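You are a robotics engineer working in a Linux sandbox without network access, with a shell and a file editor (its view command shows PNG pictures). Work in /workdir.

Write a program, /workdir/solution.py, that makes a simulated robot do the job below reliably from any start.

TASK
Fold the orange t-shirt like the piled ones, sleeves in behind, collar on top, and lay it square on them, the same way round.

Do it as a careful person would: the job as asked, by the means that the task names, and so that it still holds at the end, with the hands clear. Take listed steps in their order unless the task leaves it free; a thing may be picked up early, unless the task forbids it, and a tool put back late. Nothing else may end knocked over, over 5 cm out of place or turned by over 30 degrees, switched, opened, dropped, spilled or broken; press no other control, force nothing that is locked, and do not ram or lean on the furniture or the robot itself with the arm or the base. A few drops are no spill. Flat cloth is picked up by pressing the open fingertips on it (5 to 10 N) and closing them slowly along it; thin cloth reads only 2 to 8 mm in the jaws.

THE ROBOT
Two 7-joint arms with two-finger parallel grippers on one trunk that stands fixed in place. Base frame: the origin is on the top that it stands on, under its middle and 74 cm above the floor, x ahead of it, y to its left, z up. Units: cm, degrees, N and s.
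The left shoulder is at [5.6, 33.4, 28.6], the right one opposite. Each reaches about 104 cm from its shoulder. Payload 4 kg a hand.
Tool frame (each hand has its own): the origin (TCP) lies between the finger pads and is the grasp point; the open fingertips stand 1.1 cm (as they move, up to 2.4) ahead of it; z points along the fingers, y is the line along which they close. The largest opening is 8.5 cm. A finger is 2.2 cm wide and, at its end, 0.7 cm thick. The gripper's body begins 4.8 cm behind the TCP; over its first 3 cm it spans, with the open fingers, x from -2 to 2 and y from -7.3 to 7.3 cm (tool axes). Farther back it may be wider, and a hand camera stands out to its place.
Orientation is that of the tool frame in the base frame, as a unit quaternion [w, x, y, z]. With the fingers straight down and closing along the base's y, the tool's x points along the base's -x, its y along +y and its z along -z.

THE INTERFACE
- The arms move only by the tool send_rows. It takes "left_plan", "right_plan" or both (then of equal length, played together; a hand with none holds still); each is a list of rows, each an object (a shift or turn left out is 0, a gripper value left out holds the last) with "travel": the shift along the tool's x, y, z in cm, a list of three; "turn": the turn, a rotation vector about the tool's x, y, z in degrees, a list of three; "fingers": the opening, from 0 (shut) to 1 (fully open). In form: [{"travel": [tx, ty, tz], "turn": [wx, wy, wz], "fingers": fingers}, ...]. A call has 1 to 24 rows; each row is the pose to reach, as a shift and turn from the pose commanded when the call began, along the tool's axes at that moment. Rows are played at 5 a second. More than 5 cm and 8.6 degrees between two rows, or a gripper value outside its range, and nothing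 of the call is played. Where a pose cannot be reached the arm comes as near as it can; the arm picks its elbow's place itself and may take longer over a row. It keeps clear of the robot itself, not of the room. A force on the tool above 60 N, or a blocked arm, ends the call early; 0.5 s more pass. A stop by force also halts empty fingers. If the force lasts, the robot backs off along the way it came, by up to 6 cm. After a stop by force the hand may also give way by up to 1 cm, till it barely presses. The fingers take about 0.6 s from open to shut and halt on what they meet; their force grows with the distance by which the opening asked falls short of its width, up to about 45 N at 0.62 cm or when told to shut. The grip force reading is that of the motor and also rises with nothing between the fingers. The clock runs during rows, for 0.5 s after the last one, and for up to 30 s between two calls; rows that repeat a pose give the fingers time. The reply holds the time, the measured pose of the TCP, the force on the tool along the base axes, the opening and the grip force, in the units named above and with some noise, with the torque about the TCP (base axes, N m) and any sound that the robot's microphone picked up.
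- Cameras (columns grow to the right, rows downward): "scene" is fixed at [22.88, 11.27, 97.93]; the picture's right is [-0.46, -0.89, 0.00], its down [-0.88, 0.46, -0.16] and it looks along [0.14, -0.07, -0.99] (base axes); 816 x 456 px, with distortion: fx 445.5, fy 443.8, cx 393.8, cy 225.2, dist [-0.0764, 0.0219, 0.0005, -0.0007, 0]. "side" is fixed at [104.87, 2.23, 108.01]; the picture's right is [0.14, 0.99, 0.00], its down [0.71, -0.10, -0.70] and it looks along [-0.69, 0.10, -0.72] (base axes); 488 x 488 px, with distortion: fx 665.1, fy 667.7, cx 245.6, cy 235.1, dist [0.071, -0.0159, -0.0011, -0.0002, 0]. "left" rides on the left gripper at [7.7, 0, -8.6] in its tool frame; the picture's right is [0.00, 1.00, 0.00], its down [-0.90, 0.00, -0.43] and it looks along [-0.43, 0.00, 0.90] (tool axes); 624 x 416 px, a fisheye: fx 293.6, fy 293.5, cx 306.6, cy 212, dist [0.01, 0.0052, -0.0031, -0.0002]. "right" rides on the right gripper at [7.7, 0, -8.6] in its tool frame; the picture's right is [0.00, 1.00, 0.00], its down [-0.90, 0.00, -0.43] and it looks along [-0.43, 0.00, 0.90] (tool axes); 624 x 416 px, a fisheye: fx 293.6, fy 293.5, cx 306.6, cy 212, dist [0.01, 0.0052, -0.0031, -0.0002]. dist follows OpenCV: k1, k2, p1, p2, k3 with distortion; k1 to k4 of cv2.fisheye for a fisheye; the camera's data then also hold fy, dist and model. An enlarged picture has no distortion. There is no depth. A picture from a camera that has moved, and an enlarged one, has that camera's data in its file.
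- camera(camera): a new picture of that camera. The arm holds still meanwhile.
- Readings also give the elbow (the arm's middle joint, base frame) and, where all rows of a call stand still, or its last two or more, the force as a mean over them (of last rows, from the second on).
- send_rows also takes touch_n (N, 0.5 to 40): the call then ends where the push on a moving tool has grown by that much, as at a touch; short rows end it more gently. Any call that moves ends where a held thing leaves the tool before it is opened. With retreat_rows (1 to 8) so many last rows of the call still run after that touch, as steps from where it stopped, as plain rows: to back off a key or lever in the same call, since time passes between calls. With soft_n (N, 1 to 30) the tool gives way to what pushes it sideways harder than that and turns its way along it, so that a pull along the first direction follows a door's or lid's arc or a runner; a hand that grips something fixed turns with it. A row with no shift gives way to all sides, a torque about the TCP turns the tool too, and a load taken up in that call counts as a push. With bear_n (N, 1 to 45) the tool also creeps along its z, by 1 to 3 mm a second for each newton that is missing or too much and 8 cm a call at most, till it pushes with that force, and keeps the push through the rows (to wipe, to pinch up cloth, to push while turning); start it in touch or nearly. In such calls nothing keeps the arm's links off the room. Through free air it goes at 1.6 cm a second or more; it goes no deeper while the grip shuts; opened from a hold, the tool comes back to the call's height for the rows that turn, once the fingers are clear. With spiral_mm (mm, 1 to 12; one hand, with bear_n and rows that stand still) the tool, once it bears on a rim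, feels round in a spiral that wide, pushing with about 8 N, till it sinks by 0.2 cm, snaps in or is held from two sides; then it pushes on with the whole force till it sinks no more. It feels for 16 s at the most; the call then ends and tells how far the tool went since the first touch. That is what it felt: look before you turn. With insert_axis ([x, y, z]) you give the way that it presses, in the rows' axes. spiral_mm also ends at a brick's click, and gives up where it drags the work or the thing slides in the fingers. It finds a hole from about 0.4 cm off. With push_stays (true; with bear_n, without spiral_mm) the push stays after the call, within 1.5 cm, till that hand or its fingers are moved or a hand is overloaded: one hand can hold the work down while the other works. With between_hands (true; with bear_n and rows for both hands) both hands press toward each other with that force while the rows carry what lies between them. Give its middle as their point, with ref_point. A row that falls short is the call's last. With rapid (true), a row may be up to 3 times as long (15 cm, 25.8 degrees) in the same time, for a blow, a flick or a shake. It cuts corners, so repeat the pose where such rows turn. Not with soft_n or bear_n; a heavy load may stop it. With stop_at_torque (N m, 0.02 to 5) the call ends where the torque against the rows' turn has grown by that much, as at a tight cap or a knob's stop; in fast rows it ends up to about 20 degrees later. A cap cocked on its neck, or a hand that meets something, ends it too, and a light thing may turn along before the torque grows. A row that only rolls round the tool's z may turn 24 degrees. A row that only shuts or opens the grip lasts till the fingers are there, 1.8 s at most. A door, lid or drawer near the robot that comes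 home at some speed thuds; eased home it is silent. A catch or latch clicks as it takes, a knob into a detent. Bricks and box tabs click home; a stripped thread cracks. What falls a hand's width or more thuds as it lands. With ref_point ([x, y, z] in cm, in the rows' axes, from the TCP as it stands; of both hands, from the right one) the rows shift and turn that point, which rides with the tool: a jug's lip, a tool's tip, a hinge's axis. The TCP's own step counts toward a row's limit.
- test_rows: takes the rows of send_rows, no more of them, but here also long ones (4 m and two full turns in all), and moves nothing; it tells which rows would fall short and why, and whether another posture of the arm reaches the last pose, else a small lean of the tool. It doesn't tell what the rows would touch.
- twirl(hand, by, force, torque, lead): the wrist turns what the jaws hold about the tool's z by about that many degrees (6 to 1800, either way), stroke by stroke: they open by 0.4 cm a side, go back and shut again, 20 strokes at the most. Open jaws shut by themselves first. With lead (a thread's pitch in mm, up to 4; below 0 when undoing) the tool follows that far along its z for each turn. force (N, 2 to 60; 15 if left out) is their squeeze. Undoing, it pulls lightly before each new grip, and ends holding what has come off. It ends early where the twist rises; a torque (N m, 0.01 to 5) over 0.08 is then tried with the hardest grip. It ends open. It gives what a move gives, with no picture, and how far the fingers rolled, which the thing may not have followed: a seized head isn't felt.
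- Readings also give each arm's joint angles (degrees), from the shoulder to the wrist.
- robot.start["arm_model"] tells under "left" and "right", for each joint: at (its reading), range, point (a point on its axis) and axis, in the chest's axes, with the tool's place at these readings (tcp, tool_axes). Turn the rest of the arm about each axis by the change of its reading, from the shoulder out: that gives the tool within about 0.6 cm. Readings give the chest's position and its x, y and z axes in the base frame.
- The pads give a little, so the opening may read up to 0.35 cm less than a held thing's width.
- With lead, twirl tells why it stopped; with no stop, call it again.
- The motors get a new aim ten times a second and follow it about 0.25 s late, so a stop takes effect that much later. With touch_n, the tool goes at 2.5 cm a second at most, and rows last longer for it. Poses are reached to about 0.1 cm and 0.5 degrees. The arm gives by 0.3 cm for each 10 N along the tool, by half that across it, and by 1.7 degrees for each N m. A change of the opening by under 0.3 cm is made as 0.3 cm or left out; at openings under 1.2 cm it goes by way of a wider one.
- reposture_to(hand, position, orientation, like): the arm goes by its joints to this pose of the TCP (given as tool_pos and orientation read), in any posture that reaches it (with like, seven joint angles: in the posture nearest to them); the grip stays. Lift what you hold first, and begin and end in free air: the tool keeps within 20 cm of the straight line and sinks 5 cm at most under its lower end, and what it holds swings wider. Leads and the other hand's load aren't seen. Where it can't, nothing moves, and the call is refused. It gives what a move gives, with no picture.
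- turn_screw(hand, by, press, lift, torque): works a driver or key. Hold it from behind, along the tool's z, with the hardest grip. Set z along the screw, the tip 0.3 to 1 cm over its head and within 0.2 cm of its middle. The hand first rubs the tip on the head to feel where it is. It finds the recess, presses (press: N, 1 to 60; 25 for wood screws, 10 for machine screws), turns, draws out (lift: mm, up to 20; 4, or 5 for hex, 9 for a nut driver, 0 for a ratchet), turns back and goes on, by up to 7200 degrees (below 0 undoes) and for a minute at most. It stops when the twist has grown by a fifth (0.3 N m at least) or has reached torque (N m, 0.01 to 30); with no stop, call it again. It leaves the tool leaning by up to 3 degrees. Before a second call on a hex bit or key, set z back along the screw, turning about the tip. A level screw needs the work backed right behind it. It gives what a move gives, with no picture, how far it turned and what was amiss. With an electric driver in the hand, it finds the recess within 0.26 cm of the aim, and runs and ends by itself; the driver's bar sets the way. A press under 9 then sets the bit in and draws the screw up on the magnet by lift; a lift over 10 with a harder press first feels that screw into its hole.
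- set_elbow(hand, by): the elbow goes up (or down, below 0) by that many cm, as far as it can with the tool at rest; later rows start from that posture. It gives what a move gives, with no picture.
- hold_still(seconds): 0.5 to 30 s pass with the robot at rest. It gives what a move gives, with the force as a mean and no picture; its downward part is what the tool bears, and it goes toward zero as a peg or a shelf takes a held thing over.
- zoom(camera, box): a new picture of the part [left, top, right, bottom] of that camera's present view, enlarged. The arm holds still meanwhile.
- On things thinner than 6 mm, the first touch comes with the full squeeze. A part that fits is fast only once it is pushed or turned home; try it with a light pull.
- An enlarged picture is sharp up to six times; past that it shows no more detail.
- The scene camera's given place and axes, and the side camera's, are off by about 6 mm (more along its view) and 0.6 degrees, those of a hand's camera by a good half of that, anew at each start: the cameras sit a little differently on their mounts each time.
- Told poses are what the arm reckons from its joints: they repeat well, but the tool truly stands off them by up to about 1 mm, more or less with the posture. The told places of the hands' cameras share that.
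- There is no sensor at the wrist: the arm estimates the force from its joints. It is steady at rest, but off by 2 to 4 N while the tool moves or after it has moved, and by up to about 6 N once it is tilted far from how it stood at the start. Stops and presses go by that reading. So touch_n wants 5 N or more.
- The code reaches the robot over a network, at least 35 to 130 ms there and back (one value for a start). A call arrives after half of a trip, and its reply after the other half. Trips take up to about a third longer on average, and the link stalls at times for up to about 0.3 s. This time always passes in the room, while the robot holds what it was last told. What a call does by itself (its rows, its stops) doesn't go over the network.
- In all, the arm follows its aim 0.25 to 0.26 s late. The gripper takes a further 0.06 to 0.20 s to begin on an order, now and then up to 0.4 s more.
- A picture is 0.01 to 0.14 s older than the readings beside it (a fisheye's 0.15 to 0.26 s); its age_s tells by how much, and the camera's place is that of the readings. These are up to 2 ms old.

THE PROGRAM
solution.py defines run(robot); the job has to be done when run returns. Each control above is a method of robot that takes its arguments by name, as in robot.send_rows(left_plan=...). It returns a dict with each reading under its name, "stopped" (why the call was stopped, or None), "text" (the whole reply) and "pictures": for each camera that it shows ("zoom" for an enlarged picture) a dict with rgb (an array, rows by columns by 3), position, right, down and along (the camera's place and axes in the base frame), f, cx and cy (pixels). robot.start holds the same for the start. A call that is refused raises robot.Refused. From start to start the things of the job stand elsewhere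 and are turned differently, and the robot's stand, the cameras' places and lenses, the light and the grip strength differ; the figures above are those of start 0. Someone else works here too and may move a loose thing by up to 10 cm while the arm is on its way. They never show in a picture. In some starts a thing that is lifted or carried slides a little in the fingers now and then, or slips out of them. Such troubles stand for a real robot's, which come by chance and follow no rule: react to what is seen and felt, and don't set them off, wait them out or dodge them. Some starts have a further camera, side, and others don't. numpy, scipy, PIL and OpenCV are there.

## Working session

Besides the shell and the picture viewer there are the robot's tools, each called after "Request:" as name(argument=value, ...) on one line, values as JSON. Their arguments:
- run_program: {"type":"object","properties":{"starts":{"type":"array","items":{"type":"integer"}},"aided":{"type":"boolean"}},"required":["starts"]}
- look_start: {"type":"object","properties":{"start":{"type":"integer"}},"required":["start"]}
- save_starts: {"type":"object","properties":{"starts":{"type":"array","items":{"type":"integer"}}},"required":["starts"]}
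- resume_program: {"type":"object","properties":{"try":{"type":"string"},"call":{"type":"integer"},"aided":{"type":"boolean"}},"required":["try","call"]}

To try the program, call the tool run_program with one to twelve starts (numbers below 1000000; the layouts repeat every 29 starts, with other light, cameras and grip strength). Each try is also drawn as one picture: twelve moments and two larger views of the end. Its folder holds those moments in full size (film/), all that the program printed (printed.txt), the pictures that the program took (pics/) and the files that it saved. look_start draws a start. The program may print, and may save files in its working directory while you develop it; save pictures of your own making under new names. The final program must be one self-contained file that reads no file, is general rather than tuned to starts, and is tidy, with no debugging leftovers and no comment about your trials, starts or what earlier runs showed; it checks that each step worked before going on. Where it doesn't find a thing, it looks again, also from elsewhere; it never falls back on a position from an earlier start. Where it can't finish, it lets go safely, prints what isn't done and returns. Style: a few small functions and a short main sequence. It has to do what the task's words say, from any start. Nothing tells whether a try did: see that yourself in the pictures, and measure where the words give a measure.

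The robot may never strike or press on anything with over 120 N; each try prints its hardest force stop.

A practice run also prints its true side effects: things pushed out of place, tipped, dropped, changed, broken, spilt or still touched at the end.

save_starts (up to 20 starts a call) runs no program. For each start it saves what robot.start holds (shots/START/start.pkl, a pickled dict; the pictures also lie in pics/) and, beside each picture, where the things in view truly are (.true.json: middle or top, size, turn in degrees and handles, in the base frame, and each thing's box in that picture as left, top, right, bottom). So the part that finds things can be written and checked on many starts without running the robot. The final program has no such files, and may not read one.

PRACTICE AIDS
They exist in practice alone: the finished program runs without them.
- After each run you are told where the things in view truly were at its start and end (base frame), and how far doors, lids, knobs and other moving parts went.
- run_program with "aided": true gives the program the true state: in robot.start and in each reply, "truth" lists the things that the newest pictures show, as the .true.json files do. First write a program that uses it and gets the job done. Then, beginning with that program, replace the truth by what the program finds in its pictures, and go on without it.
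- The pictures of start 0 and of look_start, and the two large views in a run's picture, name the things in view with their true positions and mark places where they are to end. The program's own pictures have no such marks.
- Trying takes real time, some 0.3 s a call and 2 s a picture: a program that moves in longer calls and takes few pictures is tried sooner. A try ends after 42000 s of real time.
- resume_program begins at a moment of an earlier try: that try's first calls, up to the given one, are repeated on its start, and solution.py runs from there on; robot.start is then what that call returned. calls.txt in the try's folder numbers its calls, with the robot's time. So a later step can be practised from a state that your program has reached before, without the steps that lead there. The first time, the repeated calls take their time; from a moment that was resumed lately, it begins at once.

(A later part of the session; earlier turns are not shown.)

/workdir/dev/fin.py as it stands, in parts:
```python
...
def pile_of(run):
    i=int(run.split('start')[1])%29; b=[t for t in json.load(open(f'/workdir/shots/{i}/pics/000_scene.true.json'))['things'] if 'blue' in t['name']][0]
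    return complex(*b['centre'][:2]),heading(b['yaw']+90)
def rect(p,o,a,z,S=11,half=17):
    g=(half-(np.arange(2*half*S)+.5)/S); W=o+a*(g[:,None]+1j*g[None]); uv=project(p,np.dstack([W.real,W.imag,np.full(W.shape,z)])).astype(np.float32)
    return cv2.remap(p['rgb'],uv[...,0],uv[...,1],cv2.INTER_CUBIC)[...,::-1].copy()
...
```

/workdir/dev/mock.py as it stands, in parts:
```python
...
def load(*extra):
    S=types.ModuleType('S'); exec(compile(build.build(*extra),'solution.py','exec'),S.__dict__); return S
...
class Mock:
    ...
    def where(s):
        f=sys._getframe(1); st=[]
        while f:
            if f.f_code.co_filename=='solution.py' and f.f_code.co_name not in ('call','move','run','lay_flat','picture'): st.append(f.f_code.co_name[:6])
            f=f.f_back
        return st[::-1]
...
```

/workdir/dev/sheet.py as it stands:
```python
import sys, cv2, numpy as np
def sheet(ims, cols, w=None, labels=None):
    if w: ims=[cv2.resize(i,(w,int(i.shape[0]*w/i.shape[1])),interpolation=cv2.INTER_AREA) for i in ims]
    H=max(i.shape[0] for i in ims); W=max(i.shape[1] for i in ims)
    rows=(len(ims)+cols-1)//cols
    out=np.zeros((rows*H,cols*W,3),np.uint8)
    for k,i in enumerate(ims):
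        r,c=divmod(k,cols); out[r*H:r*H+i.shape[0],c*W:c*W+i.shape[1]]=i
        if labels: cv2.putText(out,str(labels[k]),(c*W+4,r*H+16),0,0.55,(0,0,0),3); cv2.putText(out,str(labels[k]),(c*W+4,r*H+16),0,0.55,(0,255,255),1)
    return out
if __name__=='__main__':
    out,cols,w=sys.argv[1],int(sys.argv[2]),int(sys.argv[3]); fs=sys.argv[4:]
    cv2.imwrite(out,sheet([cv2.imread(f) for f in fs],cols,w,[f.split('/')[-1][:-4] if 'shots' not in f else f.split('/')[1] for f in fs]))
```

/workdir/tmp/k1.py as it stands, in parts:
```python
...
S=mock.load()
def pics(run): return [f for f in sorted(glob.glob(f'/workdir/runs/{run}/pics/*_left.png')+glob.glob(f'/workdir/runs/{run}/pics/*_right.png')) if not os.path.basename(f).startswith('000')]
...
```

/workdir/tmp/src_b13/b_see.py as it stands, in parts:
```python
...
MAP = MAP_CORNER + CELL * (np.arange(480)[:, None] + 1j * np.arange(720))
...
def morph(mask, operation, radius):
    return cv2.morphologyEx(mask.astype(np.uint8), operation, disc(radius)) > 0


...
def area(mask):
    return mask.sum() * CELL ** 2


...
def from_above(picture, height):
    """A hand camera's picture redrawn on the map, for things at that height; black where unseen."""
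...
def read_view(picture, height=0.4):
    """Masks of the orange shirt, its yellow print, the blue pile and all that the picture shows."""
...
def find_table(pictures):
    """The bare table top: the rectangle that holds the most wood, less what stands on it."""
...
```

View /workdir/tmp/a.png

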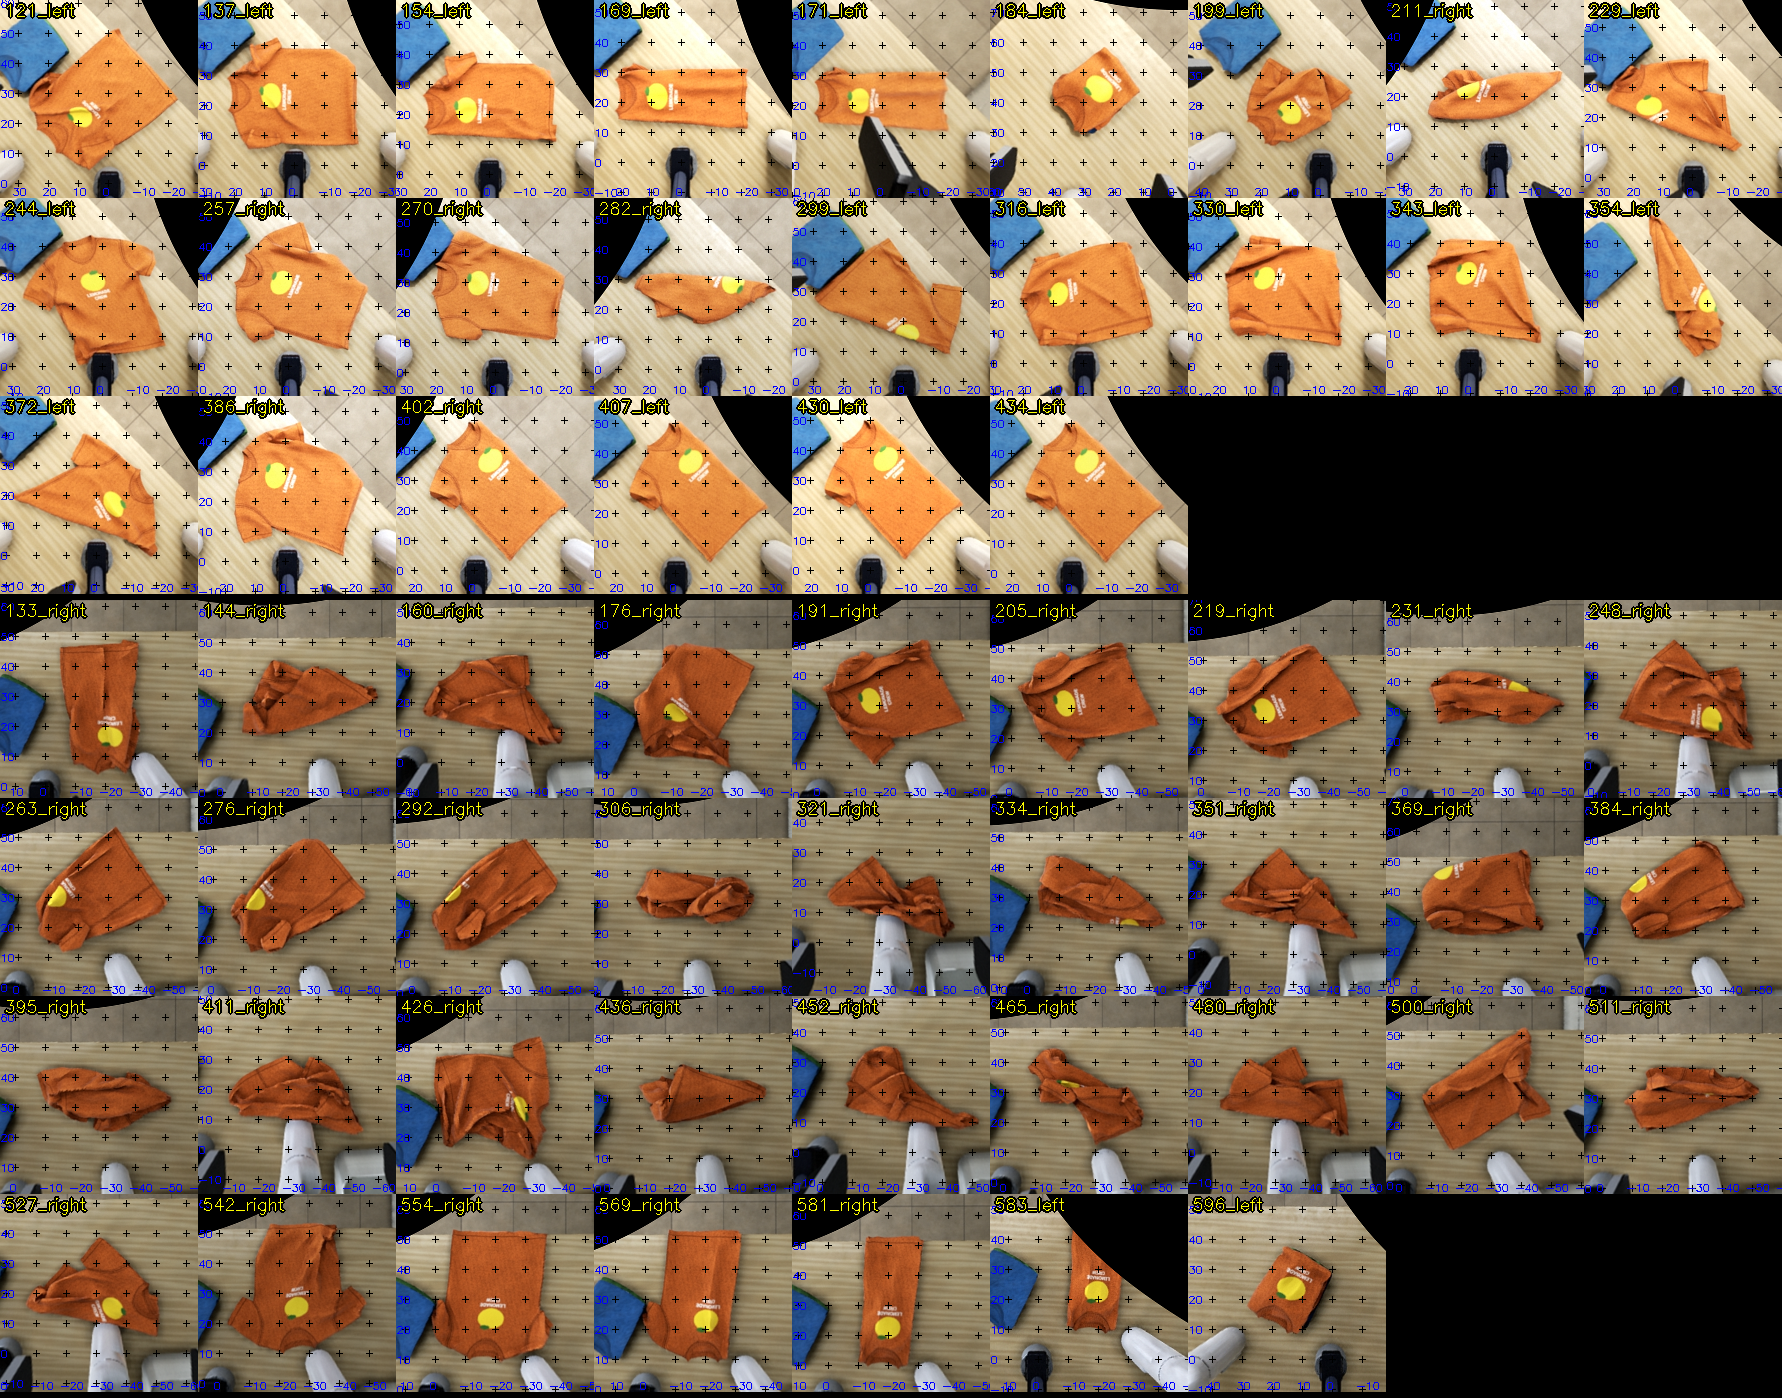

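```bash
cd /workdir && cat tmp/n1.py; cat > tmp/p5.py <<'E'
import sys,glob,os,re,pickle; sys.path.insert(0,'/workdir/dev'); sys.path.insert(0,'/workdir/tmp')
from k1 import *
def job(run):
    P=[load(f) for f in pics(run)[:2]]; top,foreign=S.find_table(P)
    ims=[S.from_above(p,0) for p in P]; im=np.where((S.MAP.imag>0)[...,None],ims[0],ims[1]).copy()
    for m,c in ((top,(0,255,0)),(foreign,(255,0,0))): im[m&~S.morph(m,cv2.MORPH_ERODE,0.5)]=c
    return cv2.resize(im[::-1,::-1,::-1],None,fx=.62,fy=.62,interpolation=cv2.INTER_AREA)
if __name__=='__main__':
    runs=[os.path.basename(d) for d in sorted(glob.glob('/workdir/runs/%s*'%sys.argv[1]))]
    with Pool(2) as P: ims=P.map(job,runs,1)
    cv2.imwrite('/workdir/tmp/a.png',sheet(ims,4,None,runs))
E
python3 tmp/p5.py 025
```

```text
import sys,pickle,json; sys.path.insert(0,'/workdir/dev')
import mock,numpy as np,cv2
from mock import STAND
from sheet import sheet
from multiprocessing import Pool
S=mock.load(); T=pickle.load(open('/workdir/tmp/tables.pkl','rb'))
def scene(i):
    tr=json.load(open(f'/workdir/shots/{i}/pics/000_scene.true.json'))['things']; b=[t for t in tr if 'blue' in t['name']][0]
    S.find_table=lambda p:T[STAND[i]]; sc=S.Scene([]); sc.place_pile(S.Box(S.Frame(complex(*b['centre'][:2]),S.heading(b['yaw']+90)),21.7,17.8)); sc.heap=complex(*tr[0]['centre'][:2]); return sc
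def px(z): return np.rint(S.xy(np.asarray(z)-S.MAP_CORNER)[...,::-1]*4).astype(np.int32)
OUT=np.array([5.35j,-4.2+14j,-12.7+24.3j,-18.6+20.3j,-17.4+15.3j,-41.5+15.3j]); OUT=np.r_[OUT,np.conj(OUT[::-1]),-1.7]
def base(sc):
    im=np.where((sc.edge>0)[...,None],np.uint8([170,200,220]),np.uint8([120,120,120])); im[sc.clear<0]=(170,100,50); im=im.copy()
    p=sc.pile.frame; cv2.line(im,px(p.origin),px(p.world(10)),(255,255,255),2); cv2.circle(im,px(sc.heap),40,(0,100,255),1); return im
def fin(im): return im[:400,80:700][::-1,::-1].copy()
def job(i):
    sc=scene(i); im=base(sc); F,c=sc.folding
    for k,col in zip(np.argsort(c)[:3],((0,0,255),(0,160,0),(255,0,255))):
        f=S.Frame(F.origin[k,0],F.ahead[k,0]); cv2.polylines(im,[px(f.world(OUT))],True,col,2)
    return fin(im),'%d %s'%(i,np.sort(c)[:3].round())
if __name__=='__main__':
    ids=[int(a) for a in sys.argv[1:]]
    with Pool(2) as p: R=p.map(job,ids)
    cv2.imwrite('/workdir/tmp/a.png',sheet([r[0] for r in R],4,440,[r[1] for r in R]))
```

View /workdir/tmp/a.png

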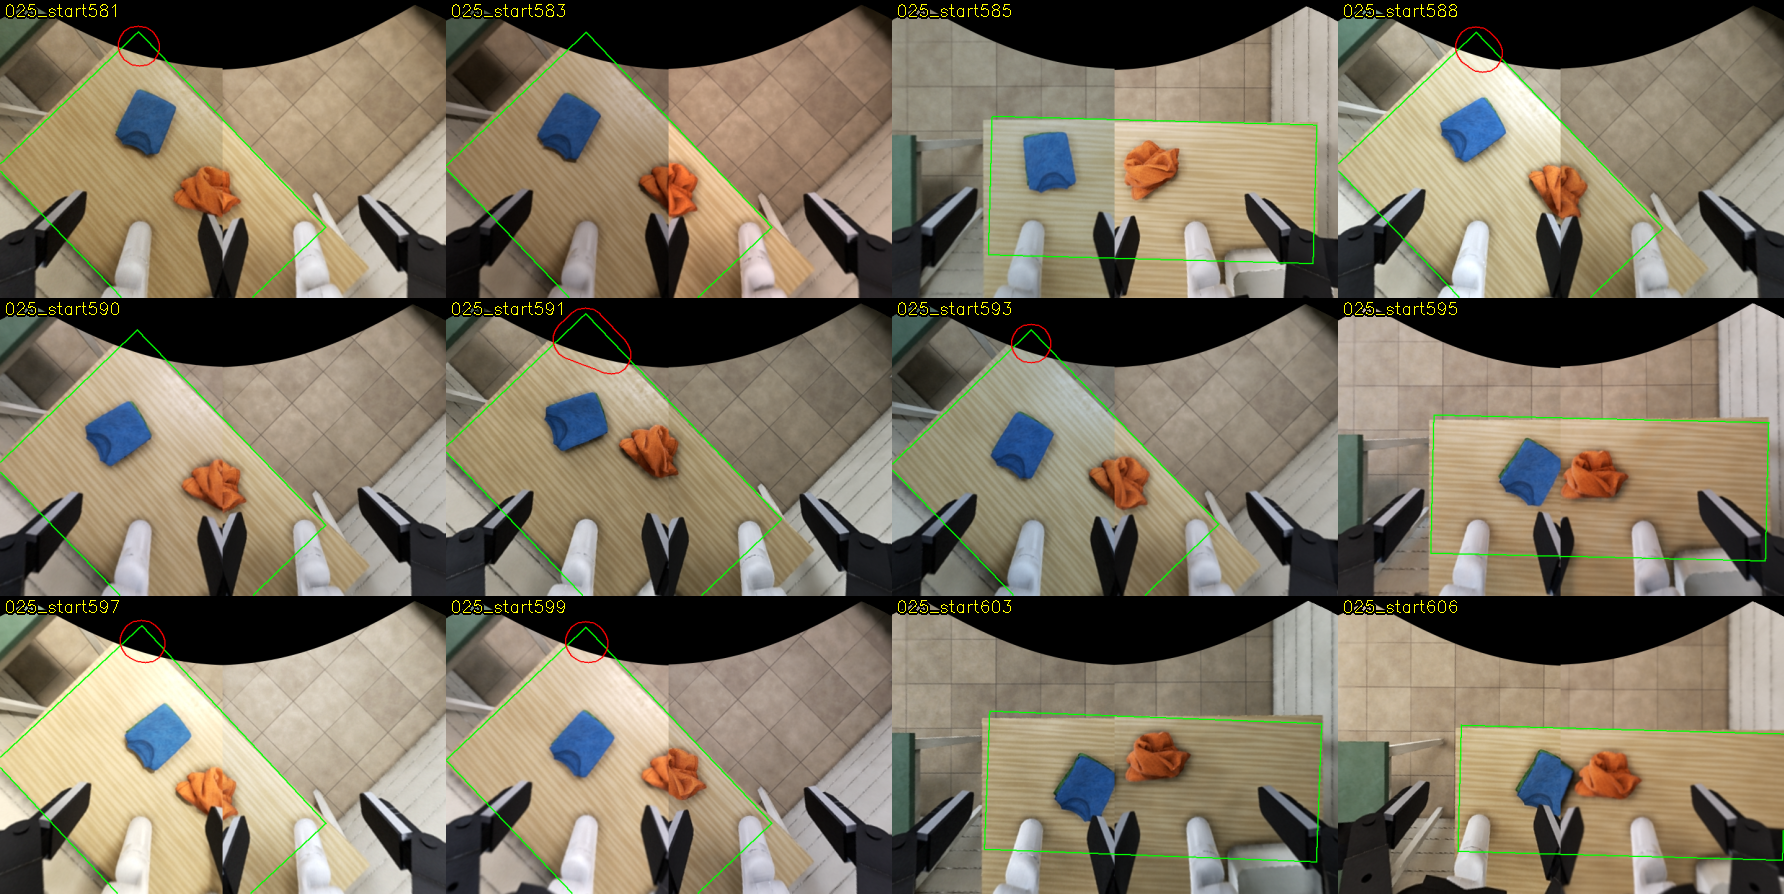

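```bash
cd /workdir && cat > tmp/p6.py <<'E'
"""sequences after unpiling, up to 8 states"""
import sys,glob,os,re,pickle; sys.path.insert(0,'/workdir/dev'); sys.path.insert(0,'/workdir/tmp')
from k1 import *
def states(run):
    o,a=pile_of(run); seq=[]; last=None
    for f in pics(run):
        p=load(f)
        if p['position'][2]<42: continue
        v=S.read_view(p)
        if S.area(v.shirt)<150 or S.area(S.morph(v.shirt,cv2.MORPH_DILATE,1)&~v.seen)>15: continue
        c=S.MAP[v.shirt].mean(); piled=abs(c-o)<7 and S.area(v.blue)<200
        if last is not None and (v.shirt^last).sum()<0.06*last.sum(): continue
        last=v.shirt; seq.append((f,c,piled,S.area(v.shirt)))
    return seq
if __name__=='__main__':
    runs=[os.path.basename(d) for d in sorted(glob.glob('/workdir/runs/0[12]*')) if os.path.basename(d)>='019' and not os.path.basename(d).startswith('020')]
    with Pool(2) as P: out=dict(zip(runs,P.map(states,runs,1)))
    pickle.dump(out,open('/workdir/tmp/states.pkl','wb'))
E
python3 tmp/p6.py; cat > tmp/p7.py <<'E'
import sys,pickle,os; sys.path.insert(0,'/workdir/dev')
from fin import *
out=pickle.load(open('/workdir/tmp/states.pkl','rb')); ims=[];labs=[]; N=9
for run,seq in out.items():
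    if not run.startswith(tuple(sys.argv[1:])): continue
    for i,s in enumerate(seq[:-1]):
        if s[2] and not seq[i+1][2]:
            row=seq[i+1:i+1+N]
            for f,c,*_ in row: ims.append(rect(load(f),c,1,0.5,3,33)); labs.append(run.replace('start','')[1:]+' '+os.path.basename(f)[:3])
            ims+=[np.zeros_like(ims[-1])]*(N-len(row)); labs+=['']*(N-len(row))
cv2.imwrite('/workdir/tmp/a.png',sheet(ims,N,None,labs))
E
python3 tmp/p7.py 023 024
```

```text
(no output)
```

View /workdir/tmp/a.png

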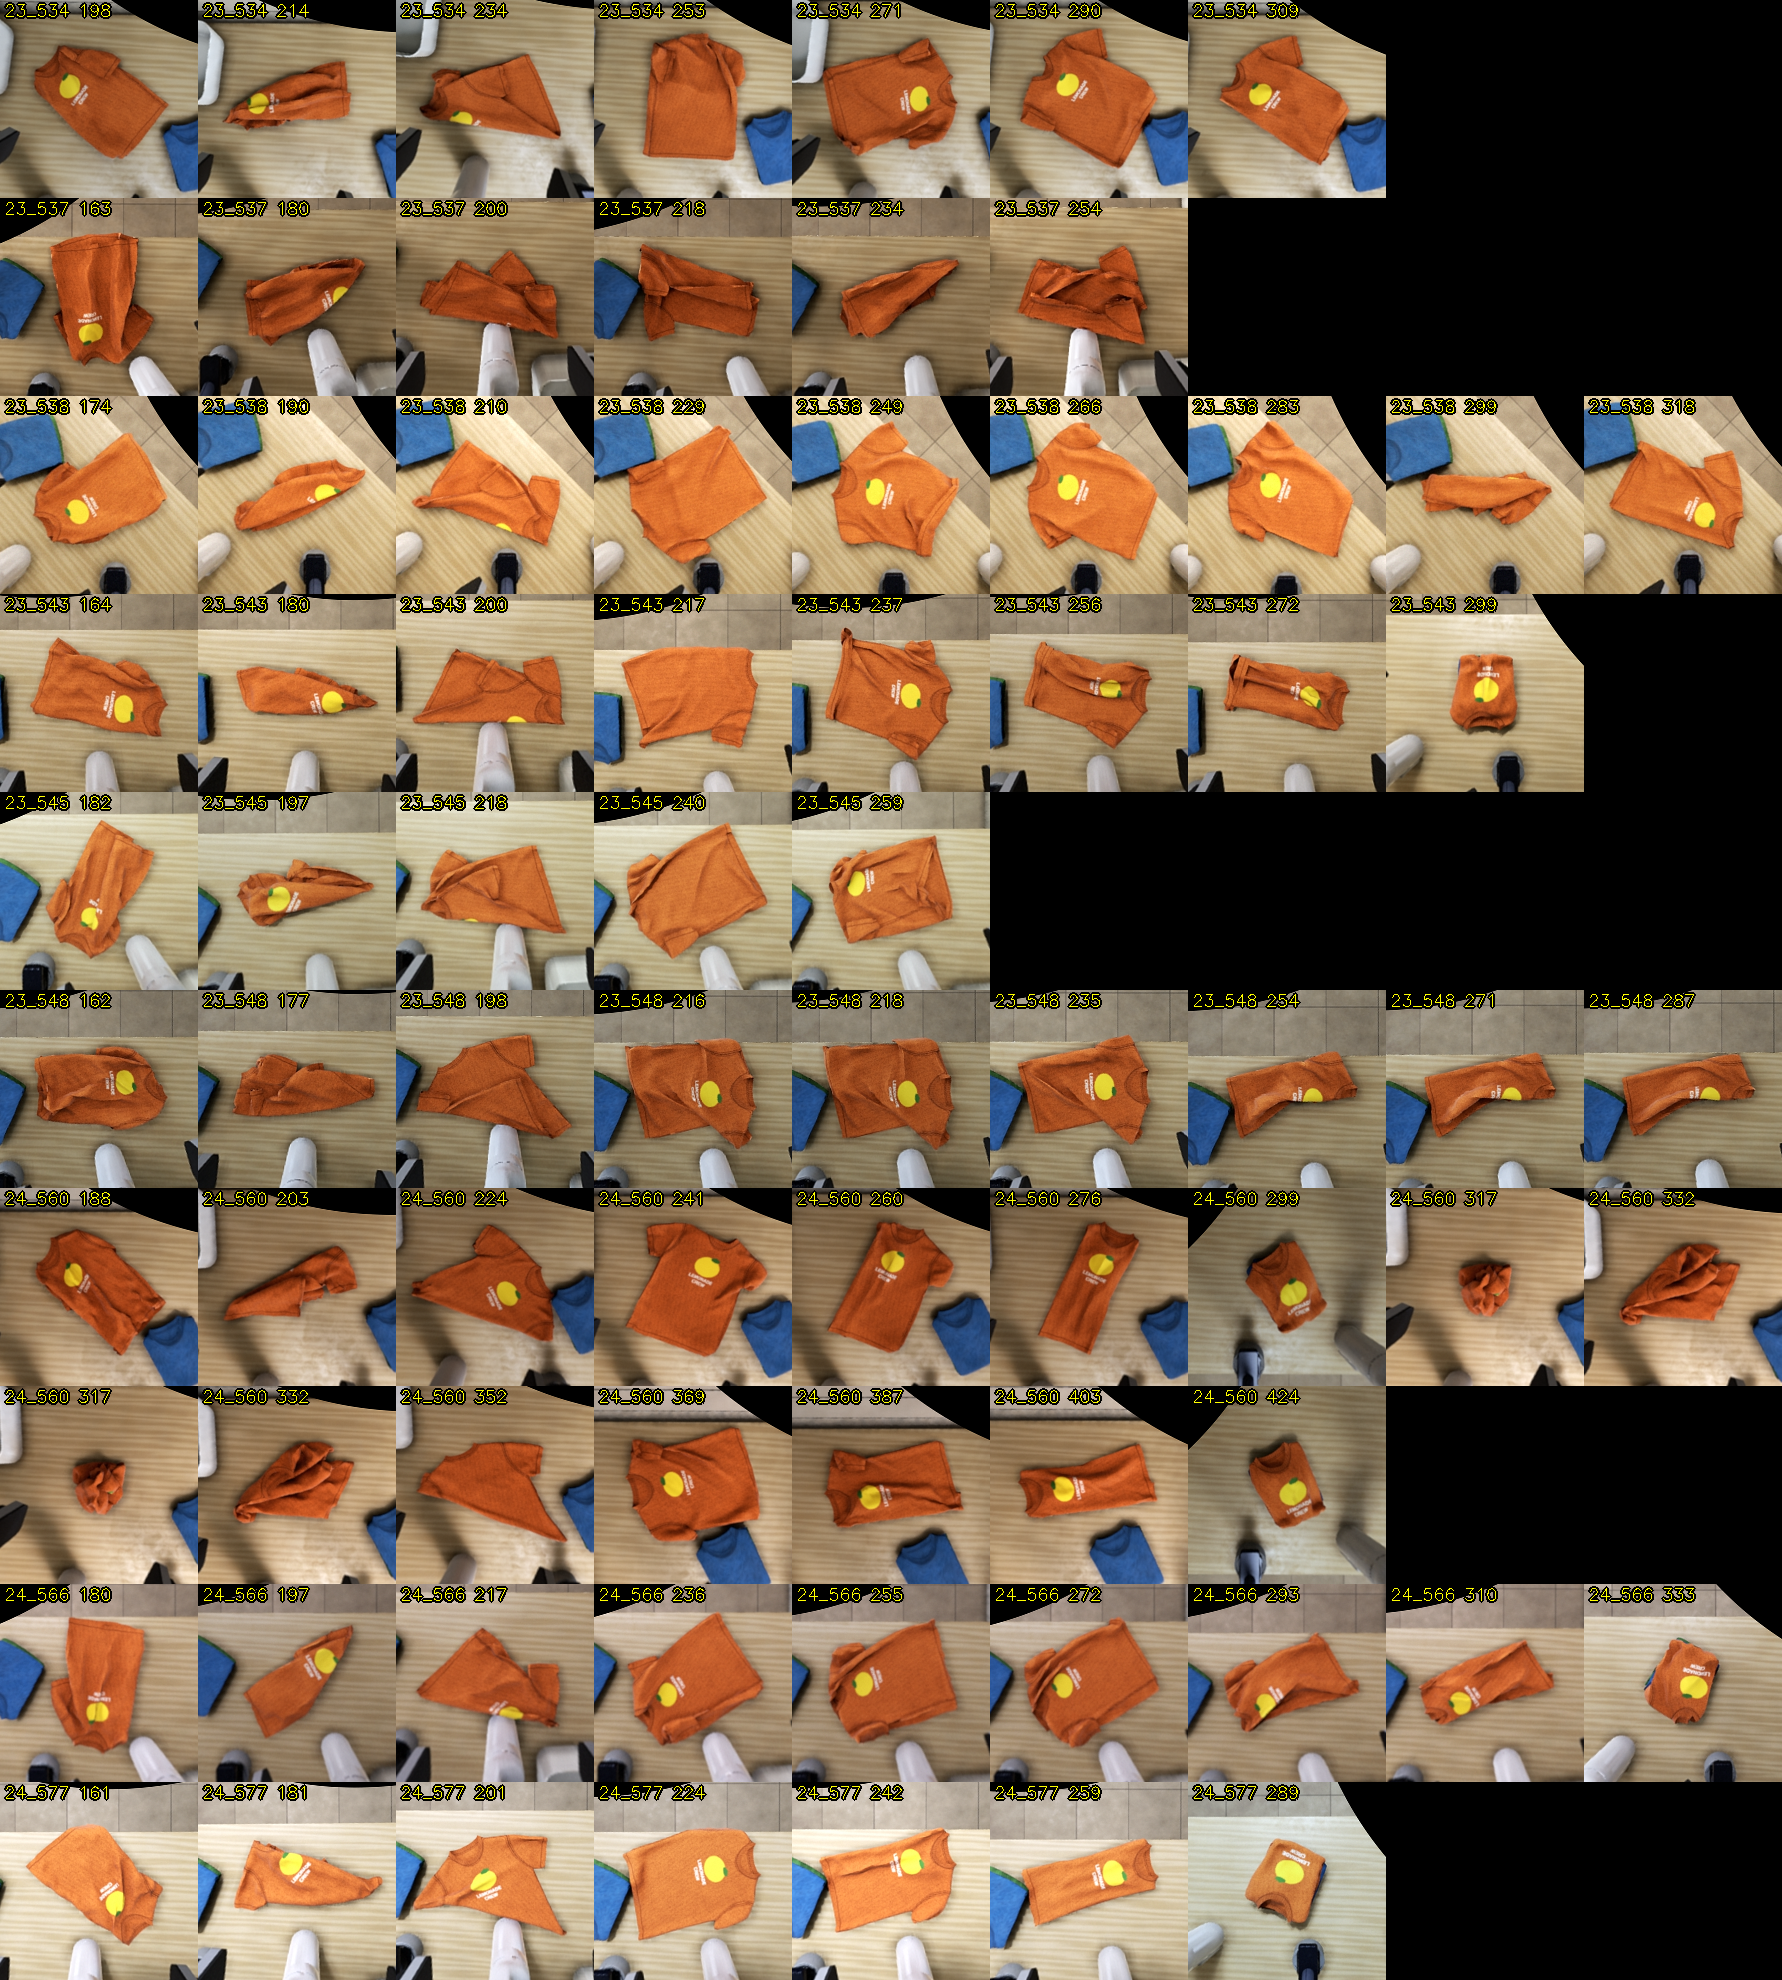

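```bash
cd /workdir && python3 tmp/p7.py 019 021
```

```text
(no output)
```

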